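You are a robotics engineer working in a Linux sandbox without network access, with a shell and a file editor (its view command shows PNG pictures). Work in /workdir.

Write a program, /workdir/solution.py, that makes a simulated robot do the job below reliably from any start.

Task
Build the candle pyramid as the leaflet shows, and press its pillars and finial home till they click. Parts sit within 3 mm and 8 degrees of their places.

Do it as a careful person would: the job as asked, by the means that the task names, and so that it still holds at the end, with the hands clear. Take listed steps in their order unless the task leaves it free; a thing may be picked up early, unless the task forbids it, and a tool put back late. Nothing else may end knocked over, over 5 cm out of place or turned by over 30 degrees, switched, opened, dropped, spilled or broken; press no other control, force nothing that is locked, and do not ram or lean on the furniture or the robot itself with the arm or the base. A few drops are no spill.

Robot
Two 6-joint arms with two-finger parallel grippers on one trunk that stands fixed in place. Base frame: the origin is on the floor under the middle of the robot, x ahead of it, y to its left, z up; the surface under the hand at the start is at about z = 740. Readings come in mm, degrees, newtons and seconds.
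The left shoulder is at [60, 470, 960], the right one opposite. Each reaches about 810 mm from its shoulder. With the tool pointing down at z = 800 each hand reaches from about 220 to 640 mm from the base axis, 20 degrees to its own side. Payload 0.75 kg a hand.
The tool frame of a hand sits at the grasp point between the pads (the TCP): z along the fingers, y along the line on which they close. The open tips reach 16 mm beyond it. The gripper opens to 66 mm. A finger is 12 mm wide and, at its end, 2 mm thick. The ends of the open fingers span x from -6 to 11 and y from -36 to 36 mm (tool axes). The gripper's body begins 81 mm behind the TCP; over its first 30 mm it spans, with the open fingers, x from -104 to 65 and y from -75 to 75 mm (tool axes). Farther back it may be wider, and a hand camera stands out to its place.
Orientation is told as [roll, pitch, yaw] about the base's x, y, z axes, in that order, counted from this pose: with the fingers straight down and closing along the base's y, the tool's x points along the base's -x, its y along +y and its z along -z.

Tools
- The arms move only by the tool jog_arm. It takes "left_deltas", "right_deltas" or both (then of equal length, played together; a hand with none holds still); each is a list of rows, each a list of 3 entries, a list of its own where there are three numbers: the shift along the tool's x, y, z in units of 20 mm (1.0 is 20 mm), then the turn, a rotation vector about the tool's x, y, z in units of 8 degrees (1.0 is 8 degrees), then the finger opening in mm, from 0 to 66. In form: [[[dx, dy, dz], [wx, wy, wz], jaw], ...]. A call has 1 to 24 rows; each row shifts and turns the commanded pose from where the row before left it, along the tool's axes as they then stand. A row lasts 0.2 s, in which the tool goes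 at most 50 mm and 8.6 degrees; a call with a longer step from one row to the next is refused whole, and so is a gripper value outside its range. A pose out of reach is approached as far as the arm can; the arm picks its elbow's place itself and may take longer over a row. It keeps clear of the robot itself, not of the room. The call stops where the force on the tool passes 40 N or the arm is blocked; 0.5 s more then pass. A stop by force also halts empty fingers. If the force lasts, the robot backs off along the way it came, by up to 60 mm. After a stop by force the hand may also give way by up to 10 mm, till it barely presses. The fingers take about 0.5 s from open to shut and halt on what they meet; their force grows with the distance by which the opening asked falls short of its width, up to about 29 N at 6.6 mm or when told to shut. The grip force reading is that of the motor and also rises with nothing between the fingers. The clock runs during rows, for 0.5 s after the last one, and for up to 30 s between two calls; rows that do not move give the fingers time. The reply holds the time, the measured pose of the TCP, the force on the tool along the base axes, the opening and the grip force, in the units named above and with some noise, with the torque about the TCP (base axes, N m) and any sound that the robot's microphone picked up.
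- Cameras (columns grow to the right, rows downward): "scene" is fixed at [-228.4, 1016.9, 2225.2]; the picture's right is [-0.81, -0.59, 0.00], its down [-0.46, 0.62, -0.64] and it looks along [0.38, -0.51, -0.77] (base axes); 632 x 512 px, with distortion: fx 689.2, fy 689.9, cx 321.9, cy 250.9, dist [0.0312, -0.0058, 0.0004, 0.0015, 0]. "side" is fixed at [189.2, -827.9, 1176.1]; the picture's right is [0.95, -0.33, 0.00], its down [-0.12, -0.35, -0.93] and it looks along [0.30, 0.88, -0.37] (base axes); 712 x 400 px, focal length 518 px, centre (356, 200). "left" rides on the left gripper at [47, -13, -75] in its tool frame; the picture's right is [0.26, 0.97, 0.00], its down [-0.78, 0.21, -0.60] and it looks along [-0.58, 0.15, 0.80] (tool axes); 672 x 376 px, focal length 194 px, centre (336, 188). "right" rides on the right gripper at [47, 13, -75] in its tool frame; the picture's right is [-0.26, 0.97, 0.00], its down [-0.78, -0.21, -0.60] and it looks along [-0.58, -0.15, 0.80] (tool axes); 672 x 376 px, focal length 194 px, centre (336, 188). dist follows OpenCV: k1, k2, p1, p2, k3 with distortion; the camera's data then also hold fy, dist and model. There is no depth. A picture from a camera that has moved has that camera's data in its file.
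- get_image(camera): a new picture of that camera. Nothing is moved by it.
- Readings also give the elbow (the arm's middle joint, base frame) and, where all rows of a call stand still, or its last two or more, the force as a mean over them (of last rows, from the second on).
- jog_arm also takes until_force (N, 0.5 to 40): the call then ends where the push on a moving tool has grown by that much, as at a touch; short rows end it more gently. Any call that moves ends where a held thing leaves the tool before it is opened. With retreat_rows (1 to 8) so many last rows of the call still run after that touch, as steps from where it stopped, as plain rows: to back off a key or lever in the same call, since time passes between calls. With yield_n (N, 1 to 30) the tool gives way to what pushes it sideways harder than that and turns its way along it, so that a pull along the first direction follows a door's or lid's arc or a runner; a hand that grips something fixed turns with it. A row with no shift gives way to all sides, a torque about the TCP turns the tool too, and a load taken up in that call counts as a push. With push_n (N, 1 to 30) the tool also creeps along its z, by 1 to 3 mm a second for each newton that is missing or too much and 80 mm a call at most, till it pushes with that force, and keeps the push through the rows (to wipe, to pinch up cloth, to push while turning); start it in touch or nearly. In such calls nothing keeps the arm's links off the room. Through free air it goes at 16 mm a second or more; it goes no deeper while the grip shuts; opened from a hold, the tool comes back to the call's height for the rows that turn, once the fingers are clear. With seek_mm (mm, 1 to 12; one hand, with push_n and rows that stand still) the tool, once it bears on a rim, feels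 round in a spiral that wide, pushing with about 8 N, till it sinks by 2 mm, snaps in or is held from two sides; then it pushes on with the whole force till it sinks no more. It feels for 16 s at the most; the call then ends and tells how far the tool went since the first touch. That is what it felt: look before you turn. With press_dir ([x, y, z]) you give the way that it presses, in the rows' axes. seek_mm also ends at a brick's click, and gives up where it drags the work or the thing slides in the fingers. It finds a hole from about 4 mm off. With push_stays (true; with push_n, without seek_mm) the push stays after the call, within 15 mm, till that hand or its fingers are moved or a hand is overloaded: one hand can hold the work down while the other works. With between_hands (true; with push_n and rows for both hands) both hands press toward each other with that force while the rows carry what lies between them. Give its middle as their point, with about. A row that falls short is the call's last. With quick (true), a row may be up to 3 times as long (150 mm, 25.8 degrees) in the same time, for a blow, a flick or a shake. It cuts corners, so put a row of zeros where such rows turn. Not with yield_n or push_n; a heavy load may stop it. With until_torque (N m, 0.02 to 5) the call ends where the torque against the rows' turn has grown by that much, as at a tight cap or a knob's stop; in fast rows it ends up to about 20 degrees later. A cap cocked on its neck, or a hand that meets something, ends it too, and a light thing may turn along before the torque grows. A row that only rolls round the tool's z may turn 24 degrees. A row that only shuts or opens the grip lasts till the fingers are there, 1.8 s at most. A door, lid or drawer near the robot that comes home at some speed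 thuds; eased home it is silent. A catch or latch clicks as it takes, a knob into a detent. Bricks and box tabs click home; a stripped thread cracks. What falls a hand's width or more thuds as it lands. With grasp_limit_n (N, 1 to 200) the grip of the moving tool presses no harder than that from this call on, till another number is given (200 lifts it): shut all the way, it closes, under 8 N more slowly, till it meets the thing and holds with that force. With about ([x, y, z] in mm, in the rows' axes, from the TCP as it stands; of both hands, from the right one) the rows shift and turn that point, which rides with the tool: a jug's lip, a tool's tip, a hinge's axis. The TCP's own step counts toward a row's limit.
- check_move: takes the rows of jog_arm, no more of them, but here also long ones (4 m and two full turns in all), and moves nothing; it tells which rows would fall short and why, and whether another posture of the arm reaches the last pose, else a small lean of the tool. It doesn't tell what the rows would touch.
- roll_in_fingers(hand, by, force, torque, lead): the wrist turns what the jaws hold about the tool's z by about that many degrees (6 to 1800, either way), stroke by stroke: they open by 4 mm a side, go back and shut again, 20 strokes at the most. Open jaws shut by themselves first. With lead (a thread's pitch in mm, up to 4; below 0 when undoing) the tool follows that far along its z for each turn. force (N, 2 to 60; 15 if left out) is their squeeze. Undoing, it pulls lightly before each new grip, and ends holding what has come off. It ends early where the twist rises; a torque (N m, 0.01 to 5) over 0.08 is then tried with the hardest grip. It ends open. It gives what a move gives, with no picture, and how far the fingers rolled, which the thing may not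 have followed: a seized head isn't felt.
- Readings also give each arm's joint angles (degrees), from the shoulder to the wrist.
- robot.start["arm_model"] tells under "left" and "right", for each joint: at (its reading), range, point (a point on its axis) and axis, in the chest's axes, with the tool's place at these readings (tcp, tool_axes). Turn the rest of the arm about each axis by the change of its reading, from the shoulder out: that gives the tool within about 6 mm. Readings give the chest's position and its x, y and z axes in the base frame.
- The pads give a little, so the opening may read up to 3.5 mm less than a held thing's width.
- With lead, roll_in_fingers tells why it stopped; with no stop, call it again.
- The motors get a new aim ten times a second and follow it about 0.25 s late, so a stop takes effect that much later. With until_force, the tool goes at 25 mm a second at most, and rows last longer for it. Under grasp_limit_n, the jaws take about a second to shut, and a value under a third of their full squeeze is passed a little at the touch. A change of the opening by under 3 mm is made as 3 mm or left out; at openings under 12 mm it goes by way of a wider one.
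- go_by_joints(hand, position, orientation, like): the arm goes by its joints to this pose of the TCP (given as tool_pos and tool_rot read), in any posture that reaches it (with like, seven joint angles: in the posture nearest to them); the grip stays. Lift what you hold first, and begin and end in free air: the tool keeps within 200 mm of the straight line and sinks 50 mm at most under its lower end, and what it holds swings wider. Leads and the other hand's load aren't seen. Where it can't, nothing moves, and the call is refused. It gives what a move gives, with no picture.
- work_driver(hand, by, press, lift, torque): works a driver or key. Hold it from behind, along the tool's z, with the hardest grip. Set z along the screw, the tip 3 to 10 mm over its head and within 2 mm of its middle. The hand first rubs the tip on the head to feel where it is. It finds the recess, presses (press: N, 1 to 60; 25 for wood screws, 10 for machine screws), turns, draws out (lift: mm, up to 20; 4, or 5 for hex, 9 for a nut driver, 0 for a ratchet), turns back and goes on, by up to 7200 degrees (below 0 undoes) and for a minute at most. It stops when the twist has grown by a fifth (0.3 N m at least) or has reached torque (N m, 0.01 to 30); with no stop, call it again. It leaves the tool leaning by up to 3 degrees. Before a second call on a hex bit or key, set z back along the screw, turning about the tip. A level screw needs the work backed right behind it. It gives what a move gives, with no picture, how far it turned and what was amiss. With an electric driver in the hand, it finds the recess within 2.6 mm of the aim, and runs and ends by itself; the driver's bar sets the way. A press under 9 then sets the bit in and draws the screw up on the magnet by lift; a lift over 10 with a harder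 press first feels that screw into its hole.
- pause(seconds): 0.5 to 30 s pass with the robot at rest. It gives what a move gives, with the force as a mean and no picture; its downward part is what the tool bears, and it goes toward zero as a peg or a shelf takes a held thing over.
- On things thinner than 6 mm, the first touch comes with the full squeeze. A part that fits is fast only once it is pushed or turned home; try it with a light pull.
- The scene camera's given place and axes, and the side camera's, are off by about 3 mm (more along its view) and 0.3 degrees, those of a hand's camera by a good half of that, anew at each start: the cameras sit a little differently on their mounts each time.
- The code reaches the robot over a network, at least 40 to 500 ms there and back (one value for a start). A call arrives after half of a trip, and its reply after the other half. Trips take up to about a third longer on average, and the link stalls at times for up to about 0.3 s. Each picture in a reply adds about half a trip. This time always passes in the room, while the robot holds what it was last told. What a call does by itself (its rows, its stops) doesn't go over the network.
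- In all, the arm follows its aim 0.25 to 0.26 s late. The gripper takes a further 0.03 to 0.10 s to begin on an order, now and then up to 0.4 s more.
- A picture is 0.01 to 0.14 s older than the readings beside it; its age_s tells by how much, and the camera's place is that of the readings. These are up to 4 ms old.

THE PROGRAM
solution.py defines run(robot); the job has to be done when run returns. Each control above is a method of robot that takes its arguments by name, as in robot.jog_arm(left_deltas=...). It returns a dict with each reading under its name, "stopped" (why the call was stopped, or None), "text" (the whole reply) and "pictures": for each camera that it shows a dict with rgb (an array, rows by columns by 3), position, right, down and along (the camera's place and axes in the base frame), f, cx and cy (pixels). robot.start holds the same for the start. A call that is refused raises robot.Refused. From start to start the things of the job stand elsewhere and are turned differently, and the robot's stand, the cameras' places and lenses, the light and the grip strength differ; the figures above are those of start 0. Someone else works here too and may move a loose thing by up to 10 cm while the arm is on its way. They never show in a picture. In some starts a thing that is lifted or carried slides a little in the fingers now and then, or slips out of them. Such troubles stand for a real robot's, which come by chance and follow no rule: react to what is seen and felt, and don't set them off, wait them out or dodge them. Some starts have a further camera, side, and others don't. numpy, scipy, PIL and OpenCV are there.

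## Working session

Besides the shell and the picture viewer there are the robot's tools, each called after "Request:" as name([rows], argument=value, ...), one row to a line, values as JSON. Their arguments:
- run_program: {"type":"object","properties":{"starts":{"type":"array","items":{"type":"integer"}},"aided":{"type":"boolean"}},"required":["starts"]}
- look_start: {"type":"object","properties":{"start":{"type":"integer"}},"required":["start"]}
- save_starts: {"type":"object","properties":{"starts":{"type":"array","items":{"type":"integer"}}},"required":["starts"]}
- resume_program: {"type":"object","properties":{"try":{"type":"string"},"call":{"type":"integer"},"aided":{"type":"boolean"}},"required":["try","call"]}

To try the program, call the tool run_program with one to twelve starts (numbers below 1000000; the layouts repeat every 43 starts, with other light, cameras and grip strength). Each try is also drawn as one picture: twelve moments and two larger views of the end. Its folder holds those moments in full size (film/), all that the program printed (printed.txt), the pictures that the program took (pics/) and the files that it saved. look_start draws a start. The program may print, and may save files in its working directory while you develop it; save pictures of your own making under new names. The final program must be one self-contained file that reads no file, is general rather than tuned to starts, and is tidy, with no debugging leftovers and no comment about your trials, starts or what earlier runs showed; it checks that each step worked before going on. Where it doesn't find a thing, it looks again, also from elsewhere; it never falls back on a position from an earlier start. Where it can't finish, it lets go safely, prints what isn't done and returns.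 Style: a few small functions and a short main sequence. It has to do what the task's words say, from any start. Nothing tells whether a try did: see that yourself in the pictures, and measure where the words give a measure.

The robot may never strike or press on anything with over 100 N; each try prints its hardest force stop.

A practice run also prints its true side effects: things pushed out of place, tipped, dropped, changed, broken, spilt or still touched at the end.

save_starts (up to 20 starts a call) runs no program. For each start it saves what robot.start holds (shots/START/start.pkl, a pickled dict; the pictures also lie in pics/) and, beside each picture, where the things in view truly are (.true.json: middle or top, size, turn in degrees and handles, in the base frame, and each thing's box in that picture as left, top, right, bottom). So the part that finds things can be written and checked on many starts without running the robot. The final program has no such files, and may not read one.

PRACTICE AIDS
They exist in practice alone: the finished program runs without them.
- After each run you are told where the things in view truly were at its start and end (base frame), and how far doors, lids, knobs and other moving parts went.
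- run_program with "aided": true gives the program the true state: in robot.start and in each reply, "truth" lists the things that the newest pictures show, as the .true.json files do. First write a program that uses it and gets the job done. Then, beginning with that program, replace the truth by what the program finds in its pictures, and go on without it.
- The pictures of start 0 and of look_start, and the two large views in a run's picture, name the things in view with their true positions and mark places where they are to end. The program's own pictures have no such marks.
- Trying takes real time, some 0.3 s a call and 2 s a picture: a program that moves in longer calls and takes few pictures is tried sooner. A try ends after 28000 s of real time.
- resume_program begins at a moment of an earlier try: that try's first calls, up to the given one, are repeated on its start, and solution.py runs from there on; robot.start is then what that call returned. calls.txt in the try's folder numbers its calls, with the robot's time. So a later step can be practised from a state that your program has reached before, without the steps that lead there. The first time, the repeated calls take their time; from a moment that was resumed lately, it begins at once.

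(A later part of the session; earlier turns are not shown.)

```bash
cd /workdir; sed -n 380,740p src/p9_skills.py
```

```text
# ---------------------------------------------------------------- the pyramid

HANDY, AWKWARD, TRIES = 4.5, 7.0, 8
SEAT = 15.8
YOKE_TOP = TABLE_Z + SEAT + 124
SEATS = {
    "turntable": ("base", [shift(0, 0, SEAT)]),
    "fir": ("turntable", [shift(0, 0, PLATE) @ FIGURE_SOCKETS[0]]),
    "toadstool": ("turntable", [shift(0, 0, PLATE) @ FIGURE_SOCKETS[1]]),
    "snowman": ("turntable", [shift(0, 0, PLATE) @ FIGURE_SOCKETS[2]]),
    "candle": ("base", [shift(*at, SEAT) for at in CUPS]),
    "pillar": ("base", [shift(*at, SEAT) for at in PILLAR_SOCKETS]),
    "yoke": ("base", [shift(0, 0, SEAT + 114)]),
    "spindle": ("turntable", [shift(0, 0, PLATE)]),
    "hub": ("spindle", [shift(0, 0, 121.7)]),
    "vane": ("hub", [shift(0, 0, 19) @ slot for slot in SLOTS]),
    "finial": ("hub", [shift(0, 0, 19)]),
}


def seat_pose(shop, kind, k):
    """Where a part of this kind belongs, as the things that hold it now stand."""
    parent, seats = SEATS[kind]
    T = shop.one(parent).T @ seats[k]
    if kind == "yoke":
        a, b = (apply(pillar.T, UP * 114) for pillar in sorted(shop.all("pillar"), key=lambda pillar: pillar.seat))
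        return shift(*(a + b) / 2) @ turn("z", bearing(a - b))
    if kind == "spindle":
        axis = apply(shop.one("yoke").T, UP * 5) - T[:3, 3]
        return pose(T[:3, 3], Rotation.align_vectors([axis], [T[:3, 2]])[0].as_matrix() @ T[:3, :3])
    return T


def carrier(shop, kind):
    """The thing with which a seated part of this kind moves."""
    return shop.one("yoke" if kind == "spindle" else SEATS[kind][0])


def free_seats(shop, kind):
    return [k for k in range(len(SEATS[kind][1])) if all(part.seat != k for part in shop.all(kind))]


def sits(shop, part, k):
    """Whether a part is where it belongs."""
    x, y, z = apply(inverse(seat_pose(shop, part.kind, k)), part.T[:3, 3])
    tilt = angle_between(seat_pose(shop, part.kind, k)[:3, 2], part.T[:3, 2])
    math.hypot(x, y) < 12 and log("SITS", part.kind, np.array([x, y, z, tilt]))  #dev
    return math.hypot(x, y) < 2.5 and -6 < z < (5 if part.kind in PRESS_GRIPS else 2.5) and tilt < 6.5


def seat_poses(shop, kind):
    return [seat_pose(shop, kind, k) for k in free_seats(shop, kind)]


def best_plan(shop, parts):
    """The part that is best taken to a free seat next, and the plan for it."""
    seats = seat_poses(shop, parts[0].kind)
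    plans = [(part, plan_transfer(shop.arms, part, seats, shop.obstacles(part))) for part in parts]
    return min(plans, key=lambda option: option[1].cost)


def turn_rotor(shop, cost):
    """Turn the rotor to where the next step, whose cost this tells, isn't awkward; returns whether there was such a way."""
    hub = shop.one("hub")
    vanes = [vane for vane in shop.all("vane") if vane.seat is not None]
    for angle in (30, -30, 60, -60, 90, -90, 120, -120, 150, -150, 180) if vanes else ():
        with turned_by(hub, angle):
            if cost() > AWKWARD:
                continue
        step = float(np.clip(angle, -60, 60))
        spin = hub.T @ turn("z", step) @ inverse(hub.T)
        plans = [(vane, plan_transfer(shop.arms, vane, [spin @ vane.T], shop.obstacles(*vanes), ROOT_GRIPS))
                 for vane in vanes]
        vane, plan = min(plans, key=lambda option: option[1].cost)
        log("  rotor", angle, plan.cost)  #dev
        if plan.arm:
            close_in(shop, plan, vane)
            arm = plan.arm
            arm.set_opening(plan.grip.width + 4)
            arc = [hub.T @ turn("z", share * step) @ vane.local @ plan.grip.T for share in np.linspace(0, 1, 9)[1:]]
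            arm.follow([arm.joints_for(T) for T in arc], 40, free=False)
            hub.local = hub.local @ turn("z", step)
            unsettle(shop)
            back_off(arm)
            shop.track(shop.look(arm), hub)
            return True
    return False


def plan_passing(shop, vanes, grips):
    """The vane that is best picked up by one of these grips for the other hand to take, and the plan for that."""
    def sequel(grip):
        return 0.0 if grip in passing_grips() else min(1 + plan_relay(None, grip).cost / 2, 5)
    plans = [(vane, plan_transfer(shop.arms, vane, [vane.T], shop.obstacles(vane), grips, sequel)) for vane in vanes]
    vane, plan = min(plans, key=lambda option: option[1].cost, default=(None, Plan()))
    log("PASS", len(grips), round(plan.cost, 2), plan.arm and (plan.arm.side, plan.grip.width, (plan.grip.T @ plan.grip.pads)[:3, 3], (vane.T @ plan.grip.T)[:3, 2], plan.grip.play))  #dev
    return vane, plan


def take_vane(shop, vanes):
    """Pick up one of these vanes, or else turn the rotor for that; returns whether there was a way.

    Vanes that are easily passed on go first, while there is a choice of slots for the other hand.
    """
    def onward(arm):
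        return plan_onward(arm, vanes[0], seat_poses(shop, "vane"), shop.obstacles(*vanes)).cost
    passed, passing = plan_passing(shop, [vane for vane in vanes if not vane.parent], passing_grips())
    if passing.cost < HANDY and onward(shop.other(passing.arm)) < HANDY:
        vane, plan = passed, passing
    else:
        vane, plan = best_plan(shop, vanes)
        log("PLAN vane", plan.arm and plan.arm.side, round(plan.cost, 2), *([(plan.grip.T @ plan.grip.pads)[:3, 3], plan.grip.T[:3, 2], plan.arm.joints_for(vane.T @ plan.grip.T).round()] if plan.arm else []))  #dev
    if plan.cost > AWKWARD:
        if turn_rotor(shop, lambda: best_plan(shop, vanes)[1].cost):
            return True
        vane, plan = plan_passing(shop, vanes, [grip.but(rough=True) for grip in ANY_GRIPS["vane"]])
        takers = [plan.arm] if plan.arm else []
        if passing.cost < plan.cost:
            vane, plan, takers = passed, passing, [shop.other(passing.arm), passing.arm]
        for taker in takers:
            if onward(taker) < AWKWARD:
                break
            if turn_rotor(shop, functools.partial(onward, taker)):
                return True
    if plan.arm:
        pick(shop, plan, vane)
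    return plan.arm is not None


def take_next(shop, parts):
    """Pick up one of these like parts, or else make one handier to take; returns whether there was a way."""
    kind = parts[0].kind
    if kind == "vane":
        return take_vane(shop, parts)
    if kind == "finial" and parts[0].T[2, 2] < 0.9:
        stand_up(shop, parts[0])
        return True
    part, plan = best_plan(shop, parts)
    log("PLAN", kind, plan.arm and plan.arm.side, round(plan.cost, 2), *([(plan.grip.T @ plan.grip.pads)[:3, 3], plan.grip.T[:3, 2], plan.arm.joints_for(part.T @ plan.grip.T).round()] if plan.arm else []))  #dev
    if plan.cost > AWKWARD and any(lay_handier(shop, other, seat_poses(shop, kind)) for other in parts):
        return True
    if plan.arm:
        pick(shop, plan, part)
    return plan.arm is not None


def put_in(shop, arm):
    """Put the held part into a free seat, or else lay it down."""
    part, entry = arm.held, ENTRY[arm.held.kind]
    target, free = shop.one(SEATS[part.kind][0]), free_seats(shop, part.kind)
    for _ in range(3):
        if part.kind == "vane" and arm.grip.rough and arm.setbacks < SETBACKS:
            arm = hand_over(shop, arm, seat_poses(shop, part.kind))
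    chosen = not arm.grip.rough and arm.setbacks < SETBACKS and carry(shop, arm, seat_poses(shop, part.kind), target)
    if not chosen:
        return lay_aside(shop, part)
    k, spin = free[chosen[0]], chosen[1]

    def place():
        return seat_pose(shop, part.kind, k) @ spin
    if part.kind == "spindle":
        thread(shop, arm, shop.one("yoke"), place, entry, last=False)
    thread(shop, arm, target, place, 19.5 if part.kind == "spindle" else entry, last=True)
    proud = 1.5 * (part.kind in PRESS_GRIPS and not part.clicked)
    lean = 0.4 if part.kind in ("spindle", "yoke") else 1.5
    shop.settle(part, carrier(shop, part.kind), place() @ shift(0, 0, proud),
                (0.4, 0.4, 1 + proud / 2, lean, lean, lean), place() @ shift(0, 0, entry))
    unsettle(shop)
    if not let_go(shop, arm, part):
        raise Trouble("it didn't stay in its place", part)
    if not sits(shop, part, k):
        raise Trouble("it doesn't sit right")
    part.seat = k


def fit_part(shop, parts):
    """Put one of these like parts into its place, unless it is there already."""
    if not any(arm.held for arm in shop.arms):
        for part, k in itertools.product(parts, free_seats(shop, parts[0].kind)):
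            if sits(shop, part, k):
                shop.settle(part, carrier(shop, part.kind), part.T, np.multiply(ROUGHLY, 0.4)).seat = k
                return
        if not (take_next(shop, parts) or clear_way(shop, parts[0])):
            raise Trouble("no grip would do", parts[0])
    for arm in [arm for arm in shop.arms if arm.held]:
        if arm.held in parts:
            put_in(shop, arm)
        else:
            lay_aside(shop, arm.held)


def press_home(shop, part):
    """Press a pillar or the finial down till it clicks."""
    plan = plan_transfer(shop.arms, part, [part.T], shop.obstacles(part), PRESS_GRIPS[part.kind])
    log("PRESS", part.kind, plan.arm and plan.arm.side, round(plan.cost, 2), *([plan.grip.T[:3, 2], plan.arm.joints_for(part.T @ plan.grip.T).round()] if plan.arm else []))  #dev
    if not plan.arm:
        raise Trouble("no grip would do")
    arm = plan.arm
    close_in(shop, plan, part)
    shop.belief.loosen(part, (0.4, 0.4, 2, 1, 1, 0))
    unsettle(shop)
    arm.set_opening(0 if part.kind == "pillar" else 5)
    log("  width", arm.width)  #dev
    if not arm.empty:
        arm.push_down(PRESS_FORCES, 9)
    back_off(arm)
    shop.track(shop.look(arm), part)
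    sits(shop, part, part.seat)  #dev
    if not part.clicked:
        raise Trouble("it didn't click")


def base_spot(shop):
    """A place for the base that both arms reach well, and to which it can be slid clear of the other things."""
    xy = np.mgrid[330:600:6, -120:140:6].reshape(2, -1).T
    xy = xy[shop.on_table(xy, 102)]
    ways = np.linspace(xy, shop.one("base").T[:2, 3], 8, endpoint=False)
    cost = sum((np.maximum(np.linalg.norm(xy - SHOULDERS[side][:2], axis=1) - easy, 0) / 50) ** 2
               for side, easy in (("left", 520), ("right", 560)))
    for body in shop.bodies:
        if body.kind != "base":
            gaps = cKDTree(apply(body.T, body.shape.skin(8)[0])[:, :2]).query(ways)[0] - 98
            cost += 10 * np.maximum(10 - gaps.min(0), 0) + (body.kind not in SUPPORTS) * np.maximum(60 - gaps[0], 0) / 20
    return xy[cost.argmin()]


def place_base(shop, base):
    """Slide the base, which is too heavy to lift at arm's length, to where both arms can build on it."""
    spot = base_spot(shop)
    if np.linalg.norm(base.T[:2, 3] - spot) > 20 or abs(bearing(base.T[:3, 0]) % 180 - 135) > 25:
        places = [shift(*spot, TABLE_Z) @ turn("z", yaw) for yaw in (-45, -37, -53)]
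        plan = plan_transfer(shop.arms, base, places, shop.obstacles(base))
        grasp(shop, plan, base)
        arm, hold = plan.arm, inverse(base.T) @ plan.arm.tool.T
        end = min(equal_poses(base, places), key=lambda T: strain(arm.joints_for(T @ hold)))
        log("  slide", arm.side, step_between(base.T, end), arm.joints_for(end @ hold).round())  #dev
        try:
            arm.slide(shift(0, 0, 4) @ end @ hold, 80, free=False)
        finally:
            shop.settle(base, None, laid_flat(arm.tool.T @ inverse(hold)), np.multiply(FLAT, (0.3, 0.3, 1, 1, 1, 2)))
        log("  slid", step_between(end @ hold, arm.tool.T), arm.force)  #dev
        if not let_go(shop, arm, base):
            raise Trouble("it didn't stay where it was put", base)
    base.seat = 0


def next_step(shop):
    """The first step of the leaflet that isn't done: its name, a function and what that works on."""
    base = shop.one("base")
    if len(shop.family(base)) == 1:
        if base.seat is None:
            return "the base", place_base, base
        for part in shop.all("vane") + shop.all("finial") if not holder(shop, shop.one("turntable")) else ():
            if holder(shop, part) or hemmed_in(shop, part):
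                return "making room for the pyramid", lay_aside, part
    for kind in SEATS:
        if kind in DEV.get("skip", ()):  #dev
            continue  #dev
        loose = [part for part in shop.all(kind) if part.seat is None]
        for part in shop.all(kind):
            if kind in PRESS_GRIPS and part.seat is not None and not part.clicked:
                return f"the click of {kind} {len(shop.all(kind)) - len(loose)}", press_home, part
        if loose:
            return f"{kind} {len(shop.all(kind)) - len(loose) + 1}", fit_part, loose
    return None


def recover(shop, suspect):
    """Get the hands clear after some trouble, and look for what may have got lost."""
    suspects = [suspect] if suspect and not holder(shop, suspect) else []
    for arm in sorted(shop.arms, key=lambda arm: arm.held is not None):
        with contextlib.suppress(Trouble):
            if arm.held and arm.empty:
                suspects.append(arm.held)
                shop.lose(arm.held)
                arm.held = None
            if arm.held:
                arm.setbacks += 1
                threaded = arm.held.kind == "spindle" and np.linalg.norm((arm.held.T - shop.one("base").T)[:2, 3]) < 20
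                arm.slide(shift(0, 0, max(25, threaded * (YOKE_TOP + 12 - arm.held.T[2, 3]))) @ arm.tool.T, 80, free=False)
            elif arm.grip:
                back_off(arm)
    for body in suspects:
        shop.look_again(body)


def build(shop):
    """Work through the leaflet; returns the name of the step that couldn't be done, if any."""
    tries = collections.Counter()
    while step := next_step(shop):
        name, action, subject = step
        tries[name] += 0.5
        dev_step(shop, name)  #dev
        if tries[name] > TRIES or not shop.find_missing():
            return name
        try:
            action(shop, subject)
        except Trouble as trouble:
            log("TROUBLE", name, trouble)  #dev
            tries[name] += 0.5
            recover(shop, trouble.suspect)
    return None


def inspect(shop):
    """Look at the pyramid from all round; returns the parts that aren't seen in their places."""
    parts = [body for body in shop.things if body.kind in SEATS and body.seat is not None]
    shares = collections.defaultdict(list)
    for view in shop.look_at(shop.one("base").T[:3, 3] + UP * 110, 210, shop.arms):
        for kind in ("turntable", "hub"):
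            shop.track(view, shop.one(kind))
        for part, (count, share) in matches(view, shop.around(view.arm), parts).items():
            shares[part] += [share] if count >= SEEN else []
    log("INSPECT", [(part.kind, np.round(shares[part], 2)) for part in parts])  #dev
    return [part for part in parts if max(shares[part], default=1) < BORNE_OUT or not sits(shop, part, part.seat)]


def mend(shop):
    """Put back small parts that have come out of place; returns what is still amiss, if anything."""
    amiss = inspect(shop)
    if amiss and all(part.kind in ("fir", "toadstool", "snowman", "candle", "vane") for part in amiss):
        for part in amiss:
            part.seat = None
            shop.look_again(part)
        if undone := build(shop):
            return undone
        amiss = inspect(shop)
    return ", ".join(f"the seat of a {part.kind}" for part in amiss)


def clear_hands(shop):
    """Lay down what is still held, and take the hands away."""
    for arm in shop.arms:
        with contextlib.suppress(Trouble):
            if arm.held:
                lay_aside(shop, arm.held)
        with contextlib.suppress(Trouble):
            if arm.grip:
                back_off(arm)
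        with contextlib.suppress(Trouble):
            shop.go(arm, own_side(arm, *PARKED))


def find_things(shop):
    """Survey the table, if need be again from elsewhere; returns whether that worked."""
    for offset in ((0, 0, 0, 0, 0), (-20, 30, 30, 10, 5)):
        with contextlib.suppress(Trouble):
            shop.survey(offset)
            return shop.find_missing()
    return False


def run(robot):
    shop = Workshop(robot)
    undone = build(shop) or mend(shop) if find_things(shop) else "finding all the parts"
    clear_hands(shop)
    print(f"Not done: {undone}, and what comes after." if undone else "The pyramid is built.")
```

```bash
cd /workdir; cat src/p5_arm.py src/p3_parts.txt
```

```text
# ---------------------------------------------------------------- arms

SHOULDERS = {"left": (60, 470, 960), "right": (60, -470, 960)}
JOINT_LOW = np.array([-120, -95, 20, -168, 16, -168])
JOINT_HIGH = np.array([120, 68, 168, 168, 120, 168])
JOINT_SLACK = np.array([5, 1.5, 6, 8, 8, 8])
JOINT_AXES = (2, 1, 1, 0, 1, 0)
UPPER_ARM, FOREARM, HAND = (60, 0, 300), 300, 199.7
STIFFNESS = np.array([43, 265, 227, 78, 37, 10.4])
ARM_MODEL_ERROR = (0.25, 0.25, 0.25, 0.07, 0.07, 0.07)
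EMPTY = 0.5


class Trouble(Exception):
    """A step that didn't work out, with the thing that may be elsewhere than it was thought to be."""

    def __init__(self, text, suspect=None):
        super().__init__(text)
        self.suspect = suspect


def joint_frames(q):
    """The frames of the six joints and of the tool, seen from the shoulder."""
    links = (turn("z", q[0]), turn("y", q[1]), shift(*UPPER_ARM) @ turn("y", q[2] - 90),
             shift(FOREARM) @ turn("x", q[3]), turn("y", q[4]), turn("x", q[5]), shift(HAND) @ turn("y", 90))
    return list(itertools.accumulate(links, np.matmul))


def joint_jacobian(q):
    """The tool's step (mm and degrees) per degree of each joint."""
    *frames, tool = joint_frames(q)
    axes = np.array([F[:3, k] for F, k in zip(frames, JOINT_AXES)])
    levers = tool[:3, 3] - np.array(frames)[:, :3, 3]
    return np.c_[np.radians(np.cross(axes, levers)), axes].T


def joint_solution(T):
    """Joints for tool poses seen from the shoulder, with the wrist bent down (out of reach: a straight arm)."""
    x, y, z = np.moveaxis(T[..., :3, 3] - HAND * T[..., :3, 2], -1, 0)
    upper, offset = math.hypot(*UPPER_ARM), math.atan2(UPPER_ARM[0], UPPER_ARM[2])
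    waist, reach = np.arctan2(y, x), np.sqrt(x * x + y * y + z * z)
    lift = np.arccos(np.clip((upper ** 2 + reach ** 2 - FOREARM ** 2) / (2 * upper * reach), -1, 1))
    elbow = np.arccos(np.clip((reach ** 2 - upper ** 2 - FOREARM ** 2) / (2 * upper * FOREARM), -1, 1)) + offset
    shoulder = np.arctan2(np.hypot(x, y), z) - lift - offset
    slope = shoulder + elbow
    along = np.stack([np.cos(waist) * np.sin(slope), np.sin(waist) * np.sin(slope), np.cos(slope)], -1)
    across = np.stack([-np.sin(waist), np.cos(waist), 0 * waist], -1)
    M = np.stack([along, across, np.cross(along, across)], -2) @ T[..., :3, :3]
    wrist = [np.arctan2(M[..., 1, 2], -M[..., 2, 2]), np.arccos(np.clip(M[..., 0, 2], -1, 1)),
             np.arctan2(M[..., 0, 1], -M[..., 0, 0])]
    return np.degrees(np.stack([waist, shoulder, elbow, *wrist], -1))


def friction_band(q):
    """Middle and half width of the band by which the motors' aim leads the joints (degrees)."""
    _, _, elbow, wrist, pitch, _, tool = joint_frames(q)
    levers = np.array([elbow[:3, 3], wrist[:3, 3] - elbow[:3, 3], 80 * tool[:3, 2]])
    loads = np.cross(UP, levers) / 100
    shoulder_load, elbow_load = np.array([[1, 0.8, 0.3], [0, 0.8, 0.3]]) @ loads @ elbow[:3, 1]
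    middle = [0, -0.27 * shoulder_load, -0.15 * elbow_load, -0.6 * loads[2] @ wrist[:3, 0], 0, 0]
    return np.array(middle), np.array([0.11, 0.19 * max(shoulder_load, 1.5), 0.41, 0.08, 0.17, 0.04])


def rows_between(poses, opening):
    """The rows of jog_arm that lead through these tool poses."""
    steps = [step_between(np.eye(4), inverse(A) @ B) for A, B in zip(poses, poses[1:])]
    return [[(s[:3] / 20).tolist(), (s[3:] / 8).tolist(), float(opening)] for s in steps]


class Linkage(Node):
    """The six joints, whose unknowns are the offsets of their readings."""

    def __init__(self, parent):
        super().__init__(np.eye(4), parent)
        self.q, self.offsets = np.zeros(6), np.zeros(6)

    def spread(self):
        return self.parent.spread() @ joint_jacobian(self.q + self.offsets)

    def correct(self, step):
        self.offsets = self.offsets + step
        self.local = joint_frames(self.q + self.offsets)[-1]


class Arm:
    """An arm with its gripper and camera. Joint values are readings; poses are estimates of the true ones."""

    def __init__(self, robot, side, belief):
        self.robot, self.side, self.belief = robot, side, belief
        self.stand = belief.reset(Node(shift(*SHOULDERS[side])), (5, 5, 5, 0.4, 0.4, 0.4))
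        self.linkage = belief.reset(Linkage(self.stand), (0.7, 0.5, 0.5, 3, 3, 3))
        self.tool = belief.reset(Node(np.eye(4), self.linkage), ARM_MODEL_ERROR)
        self.mounts = [inverse(self.read_pose(robot.start)) @ camera_pose(robot.start["pictures"][side])]
        self.camera = belief.reset(Node(self.mounts[0], self.tool), (1.3, 1.3, 1.3, 0.2, 0.2, 0.2))
        self.fingers = [Body(kind, np.eye(4), self.tool) for kind in ("finger", "other finger")]
        self.palm = Body("palm", np.eye(4), self.tool)
        self.read(robot.start)
        self.opening, self.gain, self.trim = 66.0, 1.0, np.zeros((2, 6))
        self.work = self.held = self.grip = None
        self.setbacks, self.failures = 0, []
        self.aim, self.astray = self.q + friction_band(self.q)[0], False

    @property
    def q(self):
        return self.linkage.q

    @property
    def empty(self):
        """Whether the shut fingers hold nothing."""
        return self.width < EMPTY

    def read_pose(self, reply):
        spin = Rotation.from_euler("xyz", reply[self.side + "_tool_rot"], degrees=True).as_matrix()
        return pose(reply[self.side + "_tool_pos"], spin * [-1, 1, -1])

    def read(self, reply):
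        self.width, self.force = reply[self.side + "_width"], np.array(reply[self.side + "_contact_force"])
        for finger, sign in zip(self.fingers, (1, -1)):
            finger.local = shift(0, sign * self.width / 2)
        self.reading = self.read_pose(reply)
        self.take_pose(self.reading)

    def take_pose(self, T):
        self.assume(joint_solution(inverse(shift(*SHOULDERS[self.side])) @ T))

    def assume(self, q):
        self.belief.fade(self.tool, math.exp(-(np.linalg.norm(q - self.q) + 1) / 25), ARM_MODEL_ERROR)
        self.linkage.q = q
        self.linkage.correct(np.zeros(6))

    def pose_at(self, q):
        return self.stand.T @ joint_frames(q + self.linkage.offsets)[-1] @ self.tool.local

    def joints_for(self, T):
        return joint_solution(inverse(self.stand.T) @ T @ inverse(self.tool.local)) - self.linkage.offsets

    def lead(self, q, heading):
        """By how much the aim has to lead joints that move in these directions (-1 to 1)."""
        middle, half = friction_band(q)
        return middle + self.trim[0] + heading * (half + self.trim[1])

    def follow(self, path, speed=230.0, free=True):
        """Go through joint waypoints at about this speed (mm/s). Moves in free air improve the friction model."""
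        if (np.minimum(path[-1] - JOINT_LOW, JOINT_HIGH - path[-1]) < -JOINT_SLACK).any():
            raise Trouble("out of reach")
        aims, points = [self.aim], [self.q, *path]
            heading = np.clip((b - a) / 0.05, -1, 1)
            aims += [a + self.lead(a, heading), b + self.lead(b, heading)]
        self.jog(paced(aims, speed))
        error = points[-1] - self.q
        dev_follow(self, error, heading, free)  #dev
        if free and (self.astray or np.abs(error).max() > 1.5):
            self.aim, self.astray = self.aim - 0.7 * error, False
        elif free:
            self.trim += np.clip(error, -0.4, 0.4) * [0.2 + 0 * heading, 0.06 * heading]

    def slide(self, T, speed=120.0, free=True):
        """Move the tool along a straight line."""
        step = step_between(self.tool.T, T)
        shares = np.linspace(0, 1, 2 + int(np.linalg.norm(step / (15, 15, 15, 6, 6, 6))))[1:]
        self.follow([self.joints_for(nudged(self.tool.T, share * step)) for share in shares], speed, free)

    def push_down(self, forces, give):
        """Push straight down at the fingertips, ever harder, till there is a click or the tool sinks by too much."""
        start, drift = self.tool.T, np.zeros(6)
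        for force in forces:
            sunk = start[2, 3] - self.tool.T[2, 3]
            if self.work.clicked or sunk > give:
                break
            q = self.joints_for(shift(0, 0, -sunk) @ start)
            drift += 0.6 * (q - self.q)
            levers = np.degrees(lever(12 * start[:3, 2]) @ joint_jacobian(q + self.linkage.offsets))[2] / 1000
            bend = np.degrees(-force * levers / STIFFNESS)
            aims = paced([self.aim, q + drift + bend + self.lead(q, np.tanh(3 * bend))], 70)
            self.jog(aims + aims[-1:] * 2)
            log("  push", force, "bend", bend, "force", self.force, "moved", step_between(start, self.tool.T), "dq", self.q - q, self.width)  #dev
        self.follow([self.q], 90, free=False)

    def jog(self, aims):
        """Send the motors through these aims, one row each."""
        for k in range(0, len(aims), 24):
            poses = [joint_frames(q)[-1] for q in [self.aim, *aims[k:k + 24]]]
            try:
                reply = self.robot.jog_arm(**{self.side + "_deltas": rows_between(poses, self.opening)})
            except self.robot.Refused as refusal:
                raise Trouble(str(refusal)) from refusal
            self.aim = aims[k:k + 24][-1]
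            if self.work and re.search("heard:.*(snap|click)", reply["text"]):
                self.work.clicked = True
            self.read(reply)
            if reply["stopped"] or "out of reach" in reply["text"]:
                middle, half = friction_band(self.q)
                self.aim, self.astray = self.q + np.clip(0, middle - half, middle + half), True
                raise Trouble(reply["stopped"] or "out of reach")

    def set_opening(self, opening):
        self.opening = opening
        self.jog([self.aim] * 2)

    def picture(self):
        picture = self.robot.get_image(camera=self.side)["pictures"][self.side]
        self.mounts.append(inverse(self.reading) @ camera_pose(picture))
        mount = nudged(self.mounts[0], np.mean([step_between(self.mounts[0], M) for M in self.mounts], 0))
        self.take_pose(camera_pose(picture) @ inverse(mount))
        return picture

    def view(self, picture, q):
        """The view of a picture that was taken at these joints."""
        view = View(picture, self.gain)
        view.arm, view.q = self, q
        return self.place(view)

    def place(self, view):
        """Give a view the pose that is now believed for it, with the fingers and what they hold."""
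        now = self.tool.T
        then = self.pose_at(view.q) @ inverse(now)
        view.T = then @ self.camera.T
        view.hand = [Body(body.kind, then @ body.T) for body in self.fingers + [self.held] if body]
        return view


def paced(points, speed, swing=7.8):
    """Joint values, one per row, along straight joint paths through the points, with a soft start and end."""
    dense = np.vstack([points[0]] + [np.linspace(a, b, 2 + int(np.abs(b - a).max() / 6))[1:]
                                     for a, b in zip(points, points[1:])])
    poses = [joint_frames(q)[-1] for q in dense]
    steps = np.array([step_between(A, B) for A, B in zip(poses, poses[1:])])
    effort = np.max([np.linalg.norm(steps[:, :3], axis=1) / (0.2 * speed), np.linalg.norm(steps[:, 3:], axis=1) / swing,
                     np.abs(np.diff(dense, axis=0)).max(1) / 12], 0)
    ends = np.r_[0, np.cumsum(effort + 1e-6)]
    count = math.ceil(ends[-1] + 1)
    shares = np.r_[0.5, np.ones(count - 2), 0.5]
    at = np.cumsum(shares) / shares.sum() * ends[-1]
    return list(np.array([np.interp(at, ends, column) for column in dense.T]).T)


CUPS = [(x * 50, y * 60) for x in (1, -1) for y in (1, -1)]
PILLAR_SOCKETS = [(x * 66, 0) for x in (1, -1)]
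FIGURE_SOCKETS = [turn("z", 60 + 120 * k) @ shift(31) for k in range(3)]
SLOTS = [turn("z", 60 * k) @ shift(17.35) for k in range(6)]
BLADE_PITCH = shift(0, 0, 11) @ turn("x", 39.2)
CANDLE_STANDS = [(0, y) for y in (93, 31, -31, -93)]
PILLAR_STANDS = [(79.8~, 92.9~), (80~, -2.3~)]
SPINDLE_STAND = (79.9~, -96.9~)
FIGURE_STANDS = [(-65~, -41.9~), (-155.1~, -41.8~), (-110.1~, -101.9~)]
VANE_STANDS = [shift(-180.3~ + 48 * k, 147.1~, 15.5~) @ turn("z", -90) for k in range(6)]
FINIAL_STAND = (-30.1~, -60.8~)
DISC = 16.8~
PLATE = 22.1~

SOLIDS = {
    "base": rod(HOLE, 0, 11.3, 97.3) + turned(WOOD, (11.3, 97.7), (DISC, 92.8))
    + socket(BRASS, DISC, 29.7~, 10.7~, 4.2~)
    + copies(socket(WOOD, DISC, 29.6~, 10.7~, 4~), [shift(*at) for at in PILLAR_SOCKETS])
    + copies(rod(BRASS, DISC, DISC + 1, 15.5~) + socket(BRASS, DISC, 30.6~, 9.4~, 7.2~), [shift(*at) for at in CUPS]),
    "turntable": rod(BRASS, 0, 18, 3) + rod(WHITE, 18, PLATE, 44) + socket(WOOD, PLATE, 41.6~, 7.6~, 2.9~)
    + copies(socket(WOOD, PLATE, 30.9~, 7.7~, 3.9~), FIGURE_SOCKETS),
    "fir": rod(WOOD, 0, 9, 3.5) + rod(WOOD, 9, 18, 5.5) + turned(GREEN, (18.3~, 12~), (32, 5.9~))
    + turned(GREEN, (31.9~, 10~), (44, 3.9~)) + turned(GREEN, (44.2~, 7.5~), (57, 0.5)),
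    "toadstool": rod(WOOD, 0, 9, 3.5) + rod(WHITE, 8.7~, 31, 8~)
    + turned(RED, (30.2~, 12.4~), (34, 12.5~), (40, 10.3~), (43, 7.7~), (45, 2)),
    "snowman": rod(WOOD, 0, 9, 3.5) + turned(WHITE, (9.1~, 7.3~), (13, 10.8~), (19, 11.2~), (25, 11.1~), (30, 6))
    + turned(WHITE, (29, 5.5), (32, 7.4~), (37, 8.3~), (42.5, 7.5~)) + rod(BLACK, 42, 44.1~, 8.7~) + rod(BLACK, 43, 52.1~, 5.4~),
    "candle": turned(RED, (0, 6.9), (62.8~, 6.9), (69.6~, 1.5)),
    "pillar": rod(WOOD, 0, 14, 4) + rod(WOOD, 13, 25~, 8) + rod(RED, 17, 20.5, 8.2)
    + turned(WOOD, (24, 6.1~), (45, 7.5~), (82, 5.8~))
    + turned(WOOD, (82, 5.7), (91.6~, 7.5~), (113.9~, 8~)) + rod(RED, 106.3~, 109.8~, 8.2)
    + rod(WOOD, 113, 125.4~, 3.9~),
    "spindle": rod(BRASS, 0, 110, 2.6~) + rod(RED, 108~, 120, 7.2~) + rod(RED, 120.1~, 121.7~, 13.8~)
    + turned(BRASS, (121, 3.7), (135, 3.7), (137, 2)),
    "yoke": block(RED, -60, 60, -8~, 8~, 0.9~, 9.8~)
    + copies(socket(WOOD, 0, 10, 11.9~, 4.2~), [shift(*at) for at in PILLAR_SOCKETS]) + socket(WOOD, 0, 10, 12.1~, 3.1~),
    "hub": rod(WOOD, 0, 18.1, 27.1) + rod(WOOD, 18, 28.1, 2.9) + copies(block(HOLE, -5, 5, -2.5, 2.5, 18.9, 19), SLOTS),
    "vane": stack(WOOD, (-15.1, -3.8, 3.8, -1.3, 1.3), (-13, -5, 5, -2.5, 2.5), (0, -5, 5, -2.5, 2.5))
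    + block(WOOD, -5, 24, -2.55, 2.55, 0, 18.8)
    + copies(leaf(BLADE, 1.6, (20.9, 6.3), (78.9, 20.5), (83.3, 18.5), (88.3, 8.5), (90, 3)), [BLADE_PITCH]),
    "finial": rod(HOLE, -0.05, 0, 3.1) + rod(RED, 0, 7.9, 7.3) + rod(RED, 7, 28, 5.35)
    + turned(RED, (23.7, 5.1), (26.7, 7.8), (35.1, 7.8), (45.5, 0.7)),
    "right board": block(BOARD, -182.5~, 111.3~, -131.1~, 127.1~, -8, 0)
    + copies(socket(BOARD, 0, 11.3~, 12.1~, 8.1~), [shift(*at) for at in CANDLE_STANDS])
    + copies(socket(BOARD, 0, 12.9~, 8.9~, 4.5), [shift(*at) for at in PILLAR_STANDS])
    + copies(socket(BOARD, 0, 7.2~, 9.1~, 4.6~), [shift(*at) for at in FIGURE_STANDS])
    + rod(BOARD, 0, 23~, 8.1~, SPINDLE_STAND) + socket(BOARD, 0, 15~, 9.3~, 4.5, (-125.7~, 69.5~)),
    "left board": block(BOARD, -207.9~, 86.7~, -90.2~, 168.5~, -8, 0) + socket(BOARD, 0, 9.4~, 12.5~, 8.1~, FINIAL_STAND)
    + copies(block(BOARD, -9~, 9~, -6.8~, 6.8~, -15.5, -0.4~), VANE_STANDS),
    "leaflet": copies(block(WHITE, 0, 2, -210~, 210~, 0, 297~), [turn("y", 29~)]),
    "pyramid": rod(WOOD, 0, 140, 85) + rod(WOOD, 155, 205, 110),
    "palm": block(BLACK, -32, 32, -79, 79, -115, -77) + block(BLACK, 20, 69, -40, 40, -115, -68)
    + stack(BLACK, (-138, -80, -66, -29, 29), (-118, -116, -30, -29, 29), (-92, -105, -96, -29, 29))
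    + block(BLACK, -70, 0, -29, 29, -140, -105) + block(BLACK, -42, 42, -48, 48, -245, -111),
    "finger": stack(BLACK, (-37, -19.4~, 19.2~, 4.7~, 27~), (-10, -9.4~, 14.5~, 2~, 15.5~), (15.6~, -0.3~, 9.2~, -0.6~, 1.3~))
    + stack(BLACK, (-75, -23, 24, 8, 24), (-56, -25, 21, 6.3, 24), (-37, -19.6, 19, 5, 24))
    + copies(rod(BLACK, 4, 24.8~, 9~), [shift(19.1~, 0, -48.6~) @ turn("x", -90)]),
}
```

```bash
cd /workdir; cat src/p7_plan.py
```

```text
# ---------------------------------------------------------------- planning grasps and paths

PLATFORM_EDGE, PLATFORM_TOP = 180.0, 840.0
FULL_TURN = range(0, 360, 15)
CLEAR_ENOUGH, BRUSH, HANDS_APART = 12.0, 1.5, 6.0
YOKE_LEVEL = 870.0


@functools.cache
def hand_shape(opening):
    return Shape(SOLIDS["palm"] + copies(SOLIDS["finger"], [shift(0, opening / 2)])
                 + copies(SOLIDS["other finger"], [shift(0, -opening / 2)]))


def coarse_skin(shape):
    return shape.skin(2.5 + 2.5 * (shape.radius // 100))[0]


class Obstacles:
    """The table, the robot's platform and the surfaces of some bodies. What things lie on may be brushed."""

    def __init__(self, bodies):
        skins = [apply(body.T, coarse_skin(body.shape)) - UP * BRUSH * (body.kind in SUPPORTS) for body in bodies]
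        self.points = np.vstack([np.zeros((0, 3)), *skins]).T.astype(np.float32, order="C")
        self.supports = [Body(body.kind, body.T) for body in bodies if body.kind in SUPPORTS]

    def distance(self, shape, T):
        """How far a shape at this pose is from the bodies, up to a limit."""
        local = (T[:3, :3].T.astype(np.float32) @ self.points).T - (T[:3, 3] @ T[:3, :3]).astype(np.float32)
        return shape.gaps(local, 22).min(initial=22)

    def clearance(self, shape, T):
        """How far a shape at this pose is from everything, up to a limit."""
        corners = apply(T, shape.vertices)
        floor = (corners[:, 2] - floor_heights(self.supports, corners[:, :2])).min() + BRUSH
        platform = np.maximum(corners[:, 0] - PLATFORM_EDGE, corners[:, 2] - PLATFORM_TOP).min()
        return min(self.distance(shape, T), floor, platform - 10)


def strain(q):
    """The cost of postures: it grows toward the ends of the joints' ranges and is infinite beyond them."""
    room = np.minimum(q - JOINT_LOW, JOINT_HIGH - q)
    upper, fore = np.radians(q[..., 1]), np.radians(q[..., 1] + q[..., 2])
    reach = UPPER_ARM[0] * np.cos(upper) + UPPER_ARM[2] * np.sin(upper) + FOREARM * np.sin(fore)
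    cost = (np.maximum(1 - room / [10, 13, 30, 40, 22, 40], 0) ** 2).sum(-1) * 2 + np.maximum(220 - reach, 0) / 20
    cost += (q[..., 3] / 150) ** 2 + (q[..., 5] / 200) ** 2
    return np.where((room > 0).all(-1) & (reach > 150), cost, np.inf)


def reluctance(arm, tools):
    """The cost of tool poses that are like those at which the arm has lately failed to grip."""
    return sum(2.5 * (np.linalg.norm((tools - T)[..., :3, :] / (0.6, 0.6, 0.6, 50), axis=(-2, -1)) < 1) for T in arm.failures)


def tightness(clearance):
    """The cost of passing things this closely."""
    return np.inf if clearance < 0.8 else 6 / clearance - 0.5 if clearance < CLEAR_ENOUGH else 0.0


def cheapest(costs, extra, tries):
    """A low cost and its index. The slow extra cost is worked out for the likeliest options only."""
    best = (np.inf, None)
    for tried, k in enumerate(np.argsort(costs)):
        if not costs[k] < best[0] - 0.2 or (tried >= tries and best[1] is not None):
            break
        best = min(best, (costs[k] + extra(k), k), key=lambda option: option[0])
    return best


class Grip:
    """A way to take a part, with the tool's pose in the part's frame as it closes in (T) and once it holds.

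    The two differ where the fingers come in rolled against a flat part and turn it as they shut.
    A rough grip is only good for laying a part elsewhere.
    """

    def __init__(self, place, lean, width, cost=0.0, depth=7.0, roll=0, rough=False, spare=14):
        self.pads = shift(3.5, 0, depth)
        self.T, self.held = (place @ turn("x", angle) @ turn("y", 180 - lean) @ inverse(self.pads) for angle in (roll, 0))
        self.width, self.cost, self.rough = width, cost, rough
        self.play, self.square = 3 if rough else 1 + abs(roll) / 14, not roll
        self.opening = min(round(width + spare), 66)

    def but(self, **changes):
        grip = copy.copy(self)
        vars(grip).update(changes)
        return grip


def round_grips(*holds):
    """Grips from all leans at (height, width, cost) on a round part; the camera should see its foot."""
    return [Grip(shift(0, 0, z), lean, width, cost + abs(lean - 28) / 40, depth)
            for z, width, cost in holds for depth in (7, 12) for lean in range(-64, 69, 4)]


def side_grips(*holds):
    """Rough grips at (height, width) on a round part that lies on its side."""
    return [Grip(shift(0, 0, z), sign * lean, width, abs(lean - 90) / 40, 13, rough=True)
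            for z, width in holds for sign in (1, -1) for lean in range(42, 139, 12)]


ROOT_GRIPS = [Grip(shift(x, 0, 12.5), lean, 5, abs(lean - 14) / 25 + x / 20, 9.5, spare=10) for x in (6, 10) for lean in range(-6, 39, 4)]
EDGE_GRIPS = [Grip(shift(x, y, z) @ turn("x", roll + side) @ turn("z", flip), lean, width,
                   abs(lean) / 60 + abs(roll) / 20 + abs(y) / 2 + width / 40, 14, rough=True)
              for x, z, width in ((15, 9.4, 19), (0, 1.9, 34)) for side, sign in ((90, -1), (-90, 1)) for y in (0, 1.5 * sign)
              for flip in (0, 180) for lean in range(-54, 55, 9) for roll in (-26, -13, 0, 13, 26)]
TAB_GRIPS = [Grip(shift(0, y * side, -9) @ turn("x", -90 * side) @ turn("z", flip), lean, 10, 1 + abs(lean) / 60 + y / 2, 14,
                  rough=True, spare=10)
             for side in (1, -1) for y in (0, 1.5) for flip in (90, -90) for lean in range(-81, 82, 9)]
BLADE_GRIPS = [Grip(BLADE_PITCH @ shift(x, 6 * side) @ turn("x", -90 * side) @ turn("z", flip), lean, 1.6,
                    abs(lean - 10) / 60 + abs(roll) / 25, 10, roll, rough=True, spare=16)
               for x in (50, 66) for side in (1, -1) for flip in (0, 180) for lean in range(-48, 49, 12)
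               for roll in (-22, -11, 0, 11, 22)]
END_GRIPS = [Grip(shift(9.5, 0.8, 13.8) @ turn("z", 90 * sign), sign * lean, 29, 3 + abs(lean - 39) / 20, 15.6, spare=10).but(play=1.5)
             for sign in (1, -1) for lean in range(27, 52, 6)]
GRIPS = {
    "base": [Grip(shift(0, 0, 26) @ turn("z", yaw), lean, 21.4, abs(lean - 20) / 40, 11)
             for yaw in range(0, 180, 12) for lean in range(10, 46, 5)],
    "turntable": round_grips((35, 15.2, 0)),
    "fir": round_grips((34, 18.2, 0), (21, 22, 0.5)),
    "toadstool": round_grips((34, 24, 0.3), (22, 16, 0)),
    "snowman": round_grips((20, 22, 0.2), (36, 16.5, 0.2)),
    "candle": round_grips((52, 13.8, 0), (40, 13.8, 0.3)),
    "pillar": round_grips((103, 15.2, 0)),
    "spindle": round_grips((130, 7.4, 0.3), (114, 14.4, 0)),
    "yoke": [Grip(shift(x, 0, 5.5), lean, 16, abs(lean - 20) / 40, 10) for x in (-22, 22) for lean in range(-44, 45, 4)],
    "hub": round_grips((11, 54.2, 0)),
    "vane": ROOT_GRIPS + END_GRIPS,
    "finial": round_grips((31, 15.6, 0), (17, 10.6, 0.3)),
}
ROUGH_GRIPS = {
    "fir": side_grips((14, 11), (34, 18.2)), "toadstool": side_grips((18, 16), (34, 24)),
    "snowman": side_grips((20, 22), (36, 16.5)), "candle": side_grips((20, 13.8), (45, 13.8)),
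    "pillar": side_grips((45, 15), (75, 12)), "spindle": side_grips((80, 5.2), (114, 14.4)),
    "vane": EDGE_GRIPS + TAB_GRIPS + BLADE_GRIPS,
    "finial": side_grips((4, 14.6), (17, 10.6), (31, 15.6)),
}
ANY_GRIPS = {kind: grips + ROUGH_GRIPS.get(kind, []) for kind, grips in GRIPS.items()}
PRESS_GRIPS = {
    "pillar": [Grip(shift(0, 0, 117.5 + abs(lean) / 12), lean, 7.8, abs(lean - 15) / 20, 15.5) for lean in range(-40, 41, 5)],
    "finial": [Grip(shift(0, 0, 41), lean, 7, abs(lean) / 10, 15.5) for lean in range(-20, 21, 5)],
}
TURNS = {"vane": [0], "yoke": [0, 180], "base": [0, 180]}
SYMMETRY = {kind: np.array([turn("z", yaw) for yaw in TURNS.get(kind, FULL_TURN)]) for kind in GRIPS}
ENTRY = {"base": 0, "turntable": 13, "fir": 9, "toadstool": 9, "snowman": 9, "candle": 14, "pillar": 13, "yoke": 11.5,
         "spindle": 102, "hub": 16, "vane": 15, "finial": 9}
BACK_OFF, LIFT, HOVER = 35.0, 34.0, 20.0


def exits(T, lift=LIFT):
    """Where the tool stands before it closes in on a pose, and after it has lifted a part from there."""
    return T @ shift(0, 0, -BACK_OFF), shift(0, 0, lift) @ T


class Visits:
    """The cost for an arm of holding a part by a grip, for several poses of the part."""

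    def __init__(self, arm, grip, part, poses, lift):
        self.grip, self.part, self.poses = grip, part, poses
        tools = poses @ grip.T
        self.strains = strain(arm.joints_for(np.array([tools, *exits(tools, lift)]))).max(0) + reluctance(arm, tools)

    def tightness(self, k, obstacles):
        """The cost of reaching the part in between other things, and of lifting it out."""
        T = self.poses[k] @ self.grip.T
        before, above = exits(T)
        opened, shut = hand_shape(self.grip.opening), hand_shape(round(self.grip.width))
        least = opened.gaps(apply(inverse(self.grip.T), coarse_skin(self.part.shape))).min() + 4
        for shape, stop in ((opened, T), (opened, T @ shift(0, 0, -BACK_OFF / 2)), (opened, before), (shut, above)):
            if least > 0.8:
                least = min(least, obstacles.clearance(shape, stop))
        return tightness(least)

    def best(self, obstacles):
        """The lowest cost, and the part's pose for it."""
        cost, k = cheapest(self.strains, lambda k: self.tightness(k, obstacles), 6)
        return cost, None if k is None else self.poses[k]


def equal_poses(part, poses):
    """All poses in which a part would look the same as in these."""
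    if part.kind not in TURNS:
        poses = [T @ turn("z", bearing(T[2])) for T in poses]
    return np.concatenate([T @ SYMMETRY[part.kind] for T in poses])


Plan = collections.namedtuple("Plan", "cost arm grip", defaults=(np.inf, None, None))


def plan_transfer(arms, part, seats, obstacles, grips=None, sequel=lambda grip: 0.0):
    """The best arm and grip for taking a part to one of some seats. A part in a stand must be gripped squarely."""
    starts, ends, lift = equal_poses(part, [part.T]), equal_poses(part, seats), ENTRY[part.kind] + HOVER
    options = [(arm, grip, Visits(arm, grip, part, starts, LIFT), Visits(arm, grip.but(T=grip.held), part, ends, lift))
               for arm, grip in itertools.product(arms, grips or GRIPS[part.kind]) if grip.square or not part.parent]
    least = [grip.cost + picks.strains.min() + places.strains.min() for _, grip, picks, places in options]
    taken = {}

    def extra(k):
        _, grip, picks, places = options[k]
        cost, taken[k] = picks.best(obstacles)
        return grip.cost + cost + places.best(obstacles)[0] + sequel(grip) - least[k] if np.isfinite(cost) else cost
    cost, k = cheapest(least, extra, 24)
    if k is None:
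        return Plan()
    arm, grip = options[k][:2]
    spin = inverse(part.T) @ taken[k]
    return Plan(cost, arm, grip.but(T=spin @ grip.T, held=spin @ grip.held))


def hands_apart(hold, grip):
    """How close a hand that takes a part by a grip comes to one that has this hold on it."""
    points = apply(inverse(grip.T) @ hold.held, coarse_skin(hand_shape(hold.opening)))
    return min(hand_shape(grip.opening).gaps(points + UP * way, 25).min() for way in (0, BACK_OFF / 2, BACK_OFF))


@functools.cache
def passing_grips():
    """The rough grips on a vane that leave its root free for the other hand."""
    return [grip for grip in TAB_GRIPS + BLADE_GRIPS if all(hands_apart(grip, other) > HANDS_APART for other in ROOT_GRIPS[::5])]


def crowding(hold, grip):
    """The cost of taking a part by a grip from the other hand's hold."""
    return tightness(hands_apart(hold, grip) - HANDS_APART / 2) if hold else 0.0


def plan_onward(arm, part, seats, obstacles, hold=None):
    """The best grip for an arm to bring a vane to one of some seats, if it gets the vane from the other hand."""
    visits = [Visits(arm, grip, part, np.array(seats), ENTRY["vane"] + HOVER) for grip in ROOT_GRIPS]
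    cost, k = cheapest([v.grip.cost + v.strains.min() for v in visits],
                       lambda k: visits[k].best(obstacles)[0] - visits[k].strains.min() + crowding(hold, ROOT_GRIPS[k]), 8)
    return Plan() if k is None else Plan(cost, arm, ROOT_GRIPS[k])


def plan_relay(arm, hold):
    """The best grip for an arm to take a vane from the other hand's hold, only to pass it back."""
    grips = [grip for grip in passing_grips() if grip.square]
    costs = [grip.cost + 4 * max(grip.T[0, 2], 0) + max(angle_between(grip.T[:3, 2], hold.held[:3, 2]) - 110, 0) / 15 for grip in grips]
    cost, k = cheapest(costs, lambda k: 2 * crowding(hold, grips[k]), 30)
    return Plan() if k is None else Plan(cost, arm, grips[k])


def plan_meeting(giver, taker, grip, obstacles):
    """The pose of the giver's part at which the taker can best take it by this grip, or None."""
    part, turns = giver.held, [turn("z", roll) for roll in range(0, 360, 30)]
    spots = [shift(x, y, z) for x in (300, 380, 460) for y in range(-220, 221, 55) for z in (960, 1020)]
    leans = [tool_pose(0, 0, 0, heading, tilt) @ T for heading in FULL_TURN for tilt in (15, 35, 55, 70) for T in turns]
    poses = (np.array(spots)[:, None] @ np.array(leans)).reshape(-1, 4, 4) @ inverse(grip.T)
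    hands = [(giver, poses @ inverse(part.local)), (taker, poses @ grip.T)]
    above = cKDTree(obstacles.points[:2, obstacles.points[2] > YOKE_LEVEL].T)
    costs = np.array([2.0 * len(above.query_ball_point(T[:2, 3], 90)[:1]) for T in spots]).repeat(len(leans))
    for arm, tools in hands:
        costs += np.maximum(strain(arm.joints_for(tools)), strain(arm.joints_for(exits(tools)[0])))
        costs += 8 * np.maximum(tools[:, 2, 2] + 0.4, 0) + np.abs(tools[:, 2, 3] - 940) / 100 + reluctance(arm, tools)

    def hindrance(k):
        shapes = [(part.shape, poses[k])] + [(hand_shape(20), tools[k]) for _, tools in hands]
        return 0.0 if all(obstacles.clearance(*placed) > 20 for placed in shapes) else np.inf
    cost, k = cheapest(costs, hindrance, 1)
    log("  meeting", round(cost, 2), *([poses[k][:3, 3].round()] + [(arm.joints_for(tools[k]).round(), tools[k][:3, 2]) for arm, tools in hands] if k is not None else []))  #dev
    return None if k is None else poses[k]


def raised(arm, q, height):
    """Joints for the tool's pose at q raised by this much, drawn toward the shoulder where it has to be."""
    T = shift(0, 0, height) @ arm.pose_at(q)
    inward = unit((arm.stand.T[:3, 3] - T[:3, 3]) * [1, 1, 0])
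    options = [arm.joints_for(shift(*inward * way) @ T) for way in (0, 20, 40, 70, 100, -30)]
    return next((joints for joints in options if np.isfinite(strain(joints))), None)


def hand_clearance(arm, T, obstacles):
    """How far a hand and its load would be from things, with the tool at this pose."""
    gap = obstacles.clearance(hand_shape(round(arm.width if arm.held else arm.opening)), T)
    return min(gap, obstacles.clearance(arm.held.shape, T @ arm.held.local)) if arm.held else gap


class Way:
    """The way of a hand and its load to a goal. It should keep 20 mm clear of things, less near its ends."""

    def __init__(self, arm, goal, obstacles):
        self.arm, self.goal, self.obstacles = arm, goal, obstacles
        self.ends = [(T[:3, 3], hand_clearance(arm, T, obstacles) - 2) for T in map(arm.pose_at, (arm.q, goal))]

    def slack(self, points):
        """By how much a joint path is clearer of things than it should be."""
        poses, slack = [self.arm.pose_at(q) for q in paced(points, 70, 4)], np.inf
        for k in sorted(range(len(poses)), key=lambda k: k % 4):
            needed = min(20, *(gap + 0.2 * np.linalg.norm(poses[k][:3, 3] - end) for end, gap in self.ends))
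            slack = min(slack, hand_clearance(self.arm, poses[k], self.obstacles) - needed)
            if slack < -6:
                break
        return slack

    def over_the_top(self):
        """Paths that rise, cross and come down again, the lowest first."""
        heights = (0, 30, 70, 120, 180, 250)
        starts, goals = ([raised(self.arm, q, height) if height else q for height in heights] for q in (self.arm.q, self.goal))
        for i, j in sorted(itertools.product(range(len(heights)), repeat=2), key=sum):
            if starts[i] is not None and goals[j] is not None:
                yield [starts[i]][:i] + [goals[j]][:j] + [self.goal]

    def detour(self, slack):
        """A path that is found by branching out at random from both ends, or None."""
        random, trees = np.random.default_rng(0), ([[self.arm.q]], [[self.goal]])
        for k in range(500):
            branch = trees[k % 2][random.integers(len(trees[k % 2]))]
            q = branch[-1] + random.normal(0, (10, 10, 14, 8, 12, 10)) * random.uniform(0.2, 1.2)
            near = min(np.linalg.norm(self.arm.pose_at(q)[:3, 3] - end) for end, _ in self.ends) < 200
            if near and np.isfinite(strain(q)) and self.slack([branch[-1], q]) >= slack:
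                trees[k % 2].append(branch + [q])
                for other in sorted(trees[1 - k % 2], key=lambda other: np.linalg.norm(other[-1] - q) + 30 * len(other))[:2]:
                    if self.slack([q, other[-1]]) >= slack:
                        return self.shortened(other + [q] + branch[::-1] if k % 2 else branch + [q] + other[::-1], slack)
        return None

    def shortened(self, points, slack):
        """The waypoints after the first that can't be left out."""
        k = next((k for k in range(len(points) - 1, 1, -1) if self.slack([points[0], points[k]]) >= slack), 1)
        return [points[k]] + (self.shortened(points[k:], slack) if k < len(points) - 1 else [])

    def path(self):
        """Joint waypoints to the goal, or None."""
        best = (-5.0, None)
        for path in self.over_the_top():
            best = max(best, (self.slack([self.arm.q, *path]), path), key=lambda option: option[0])
            if best[0] >= 0:
                return path
        return self.detour(0) or best[1] or self.detour(-5)
```

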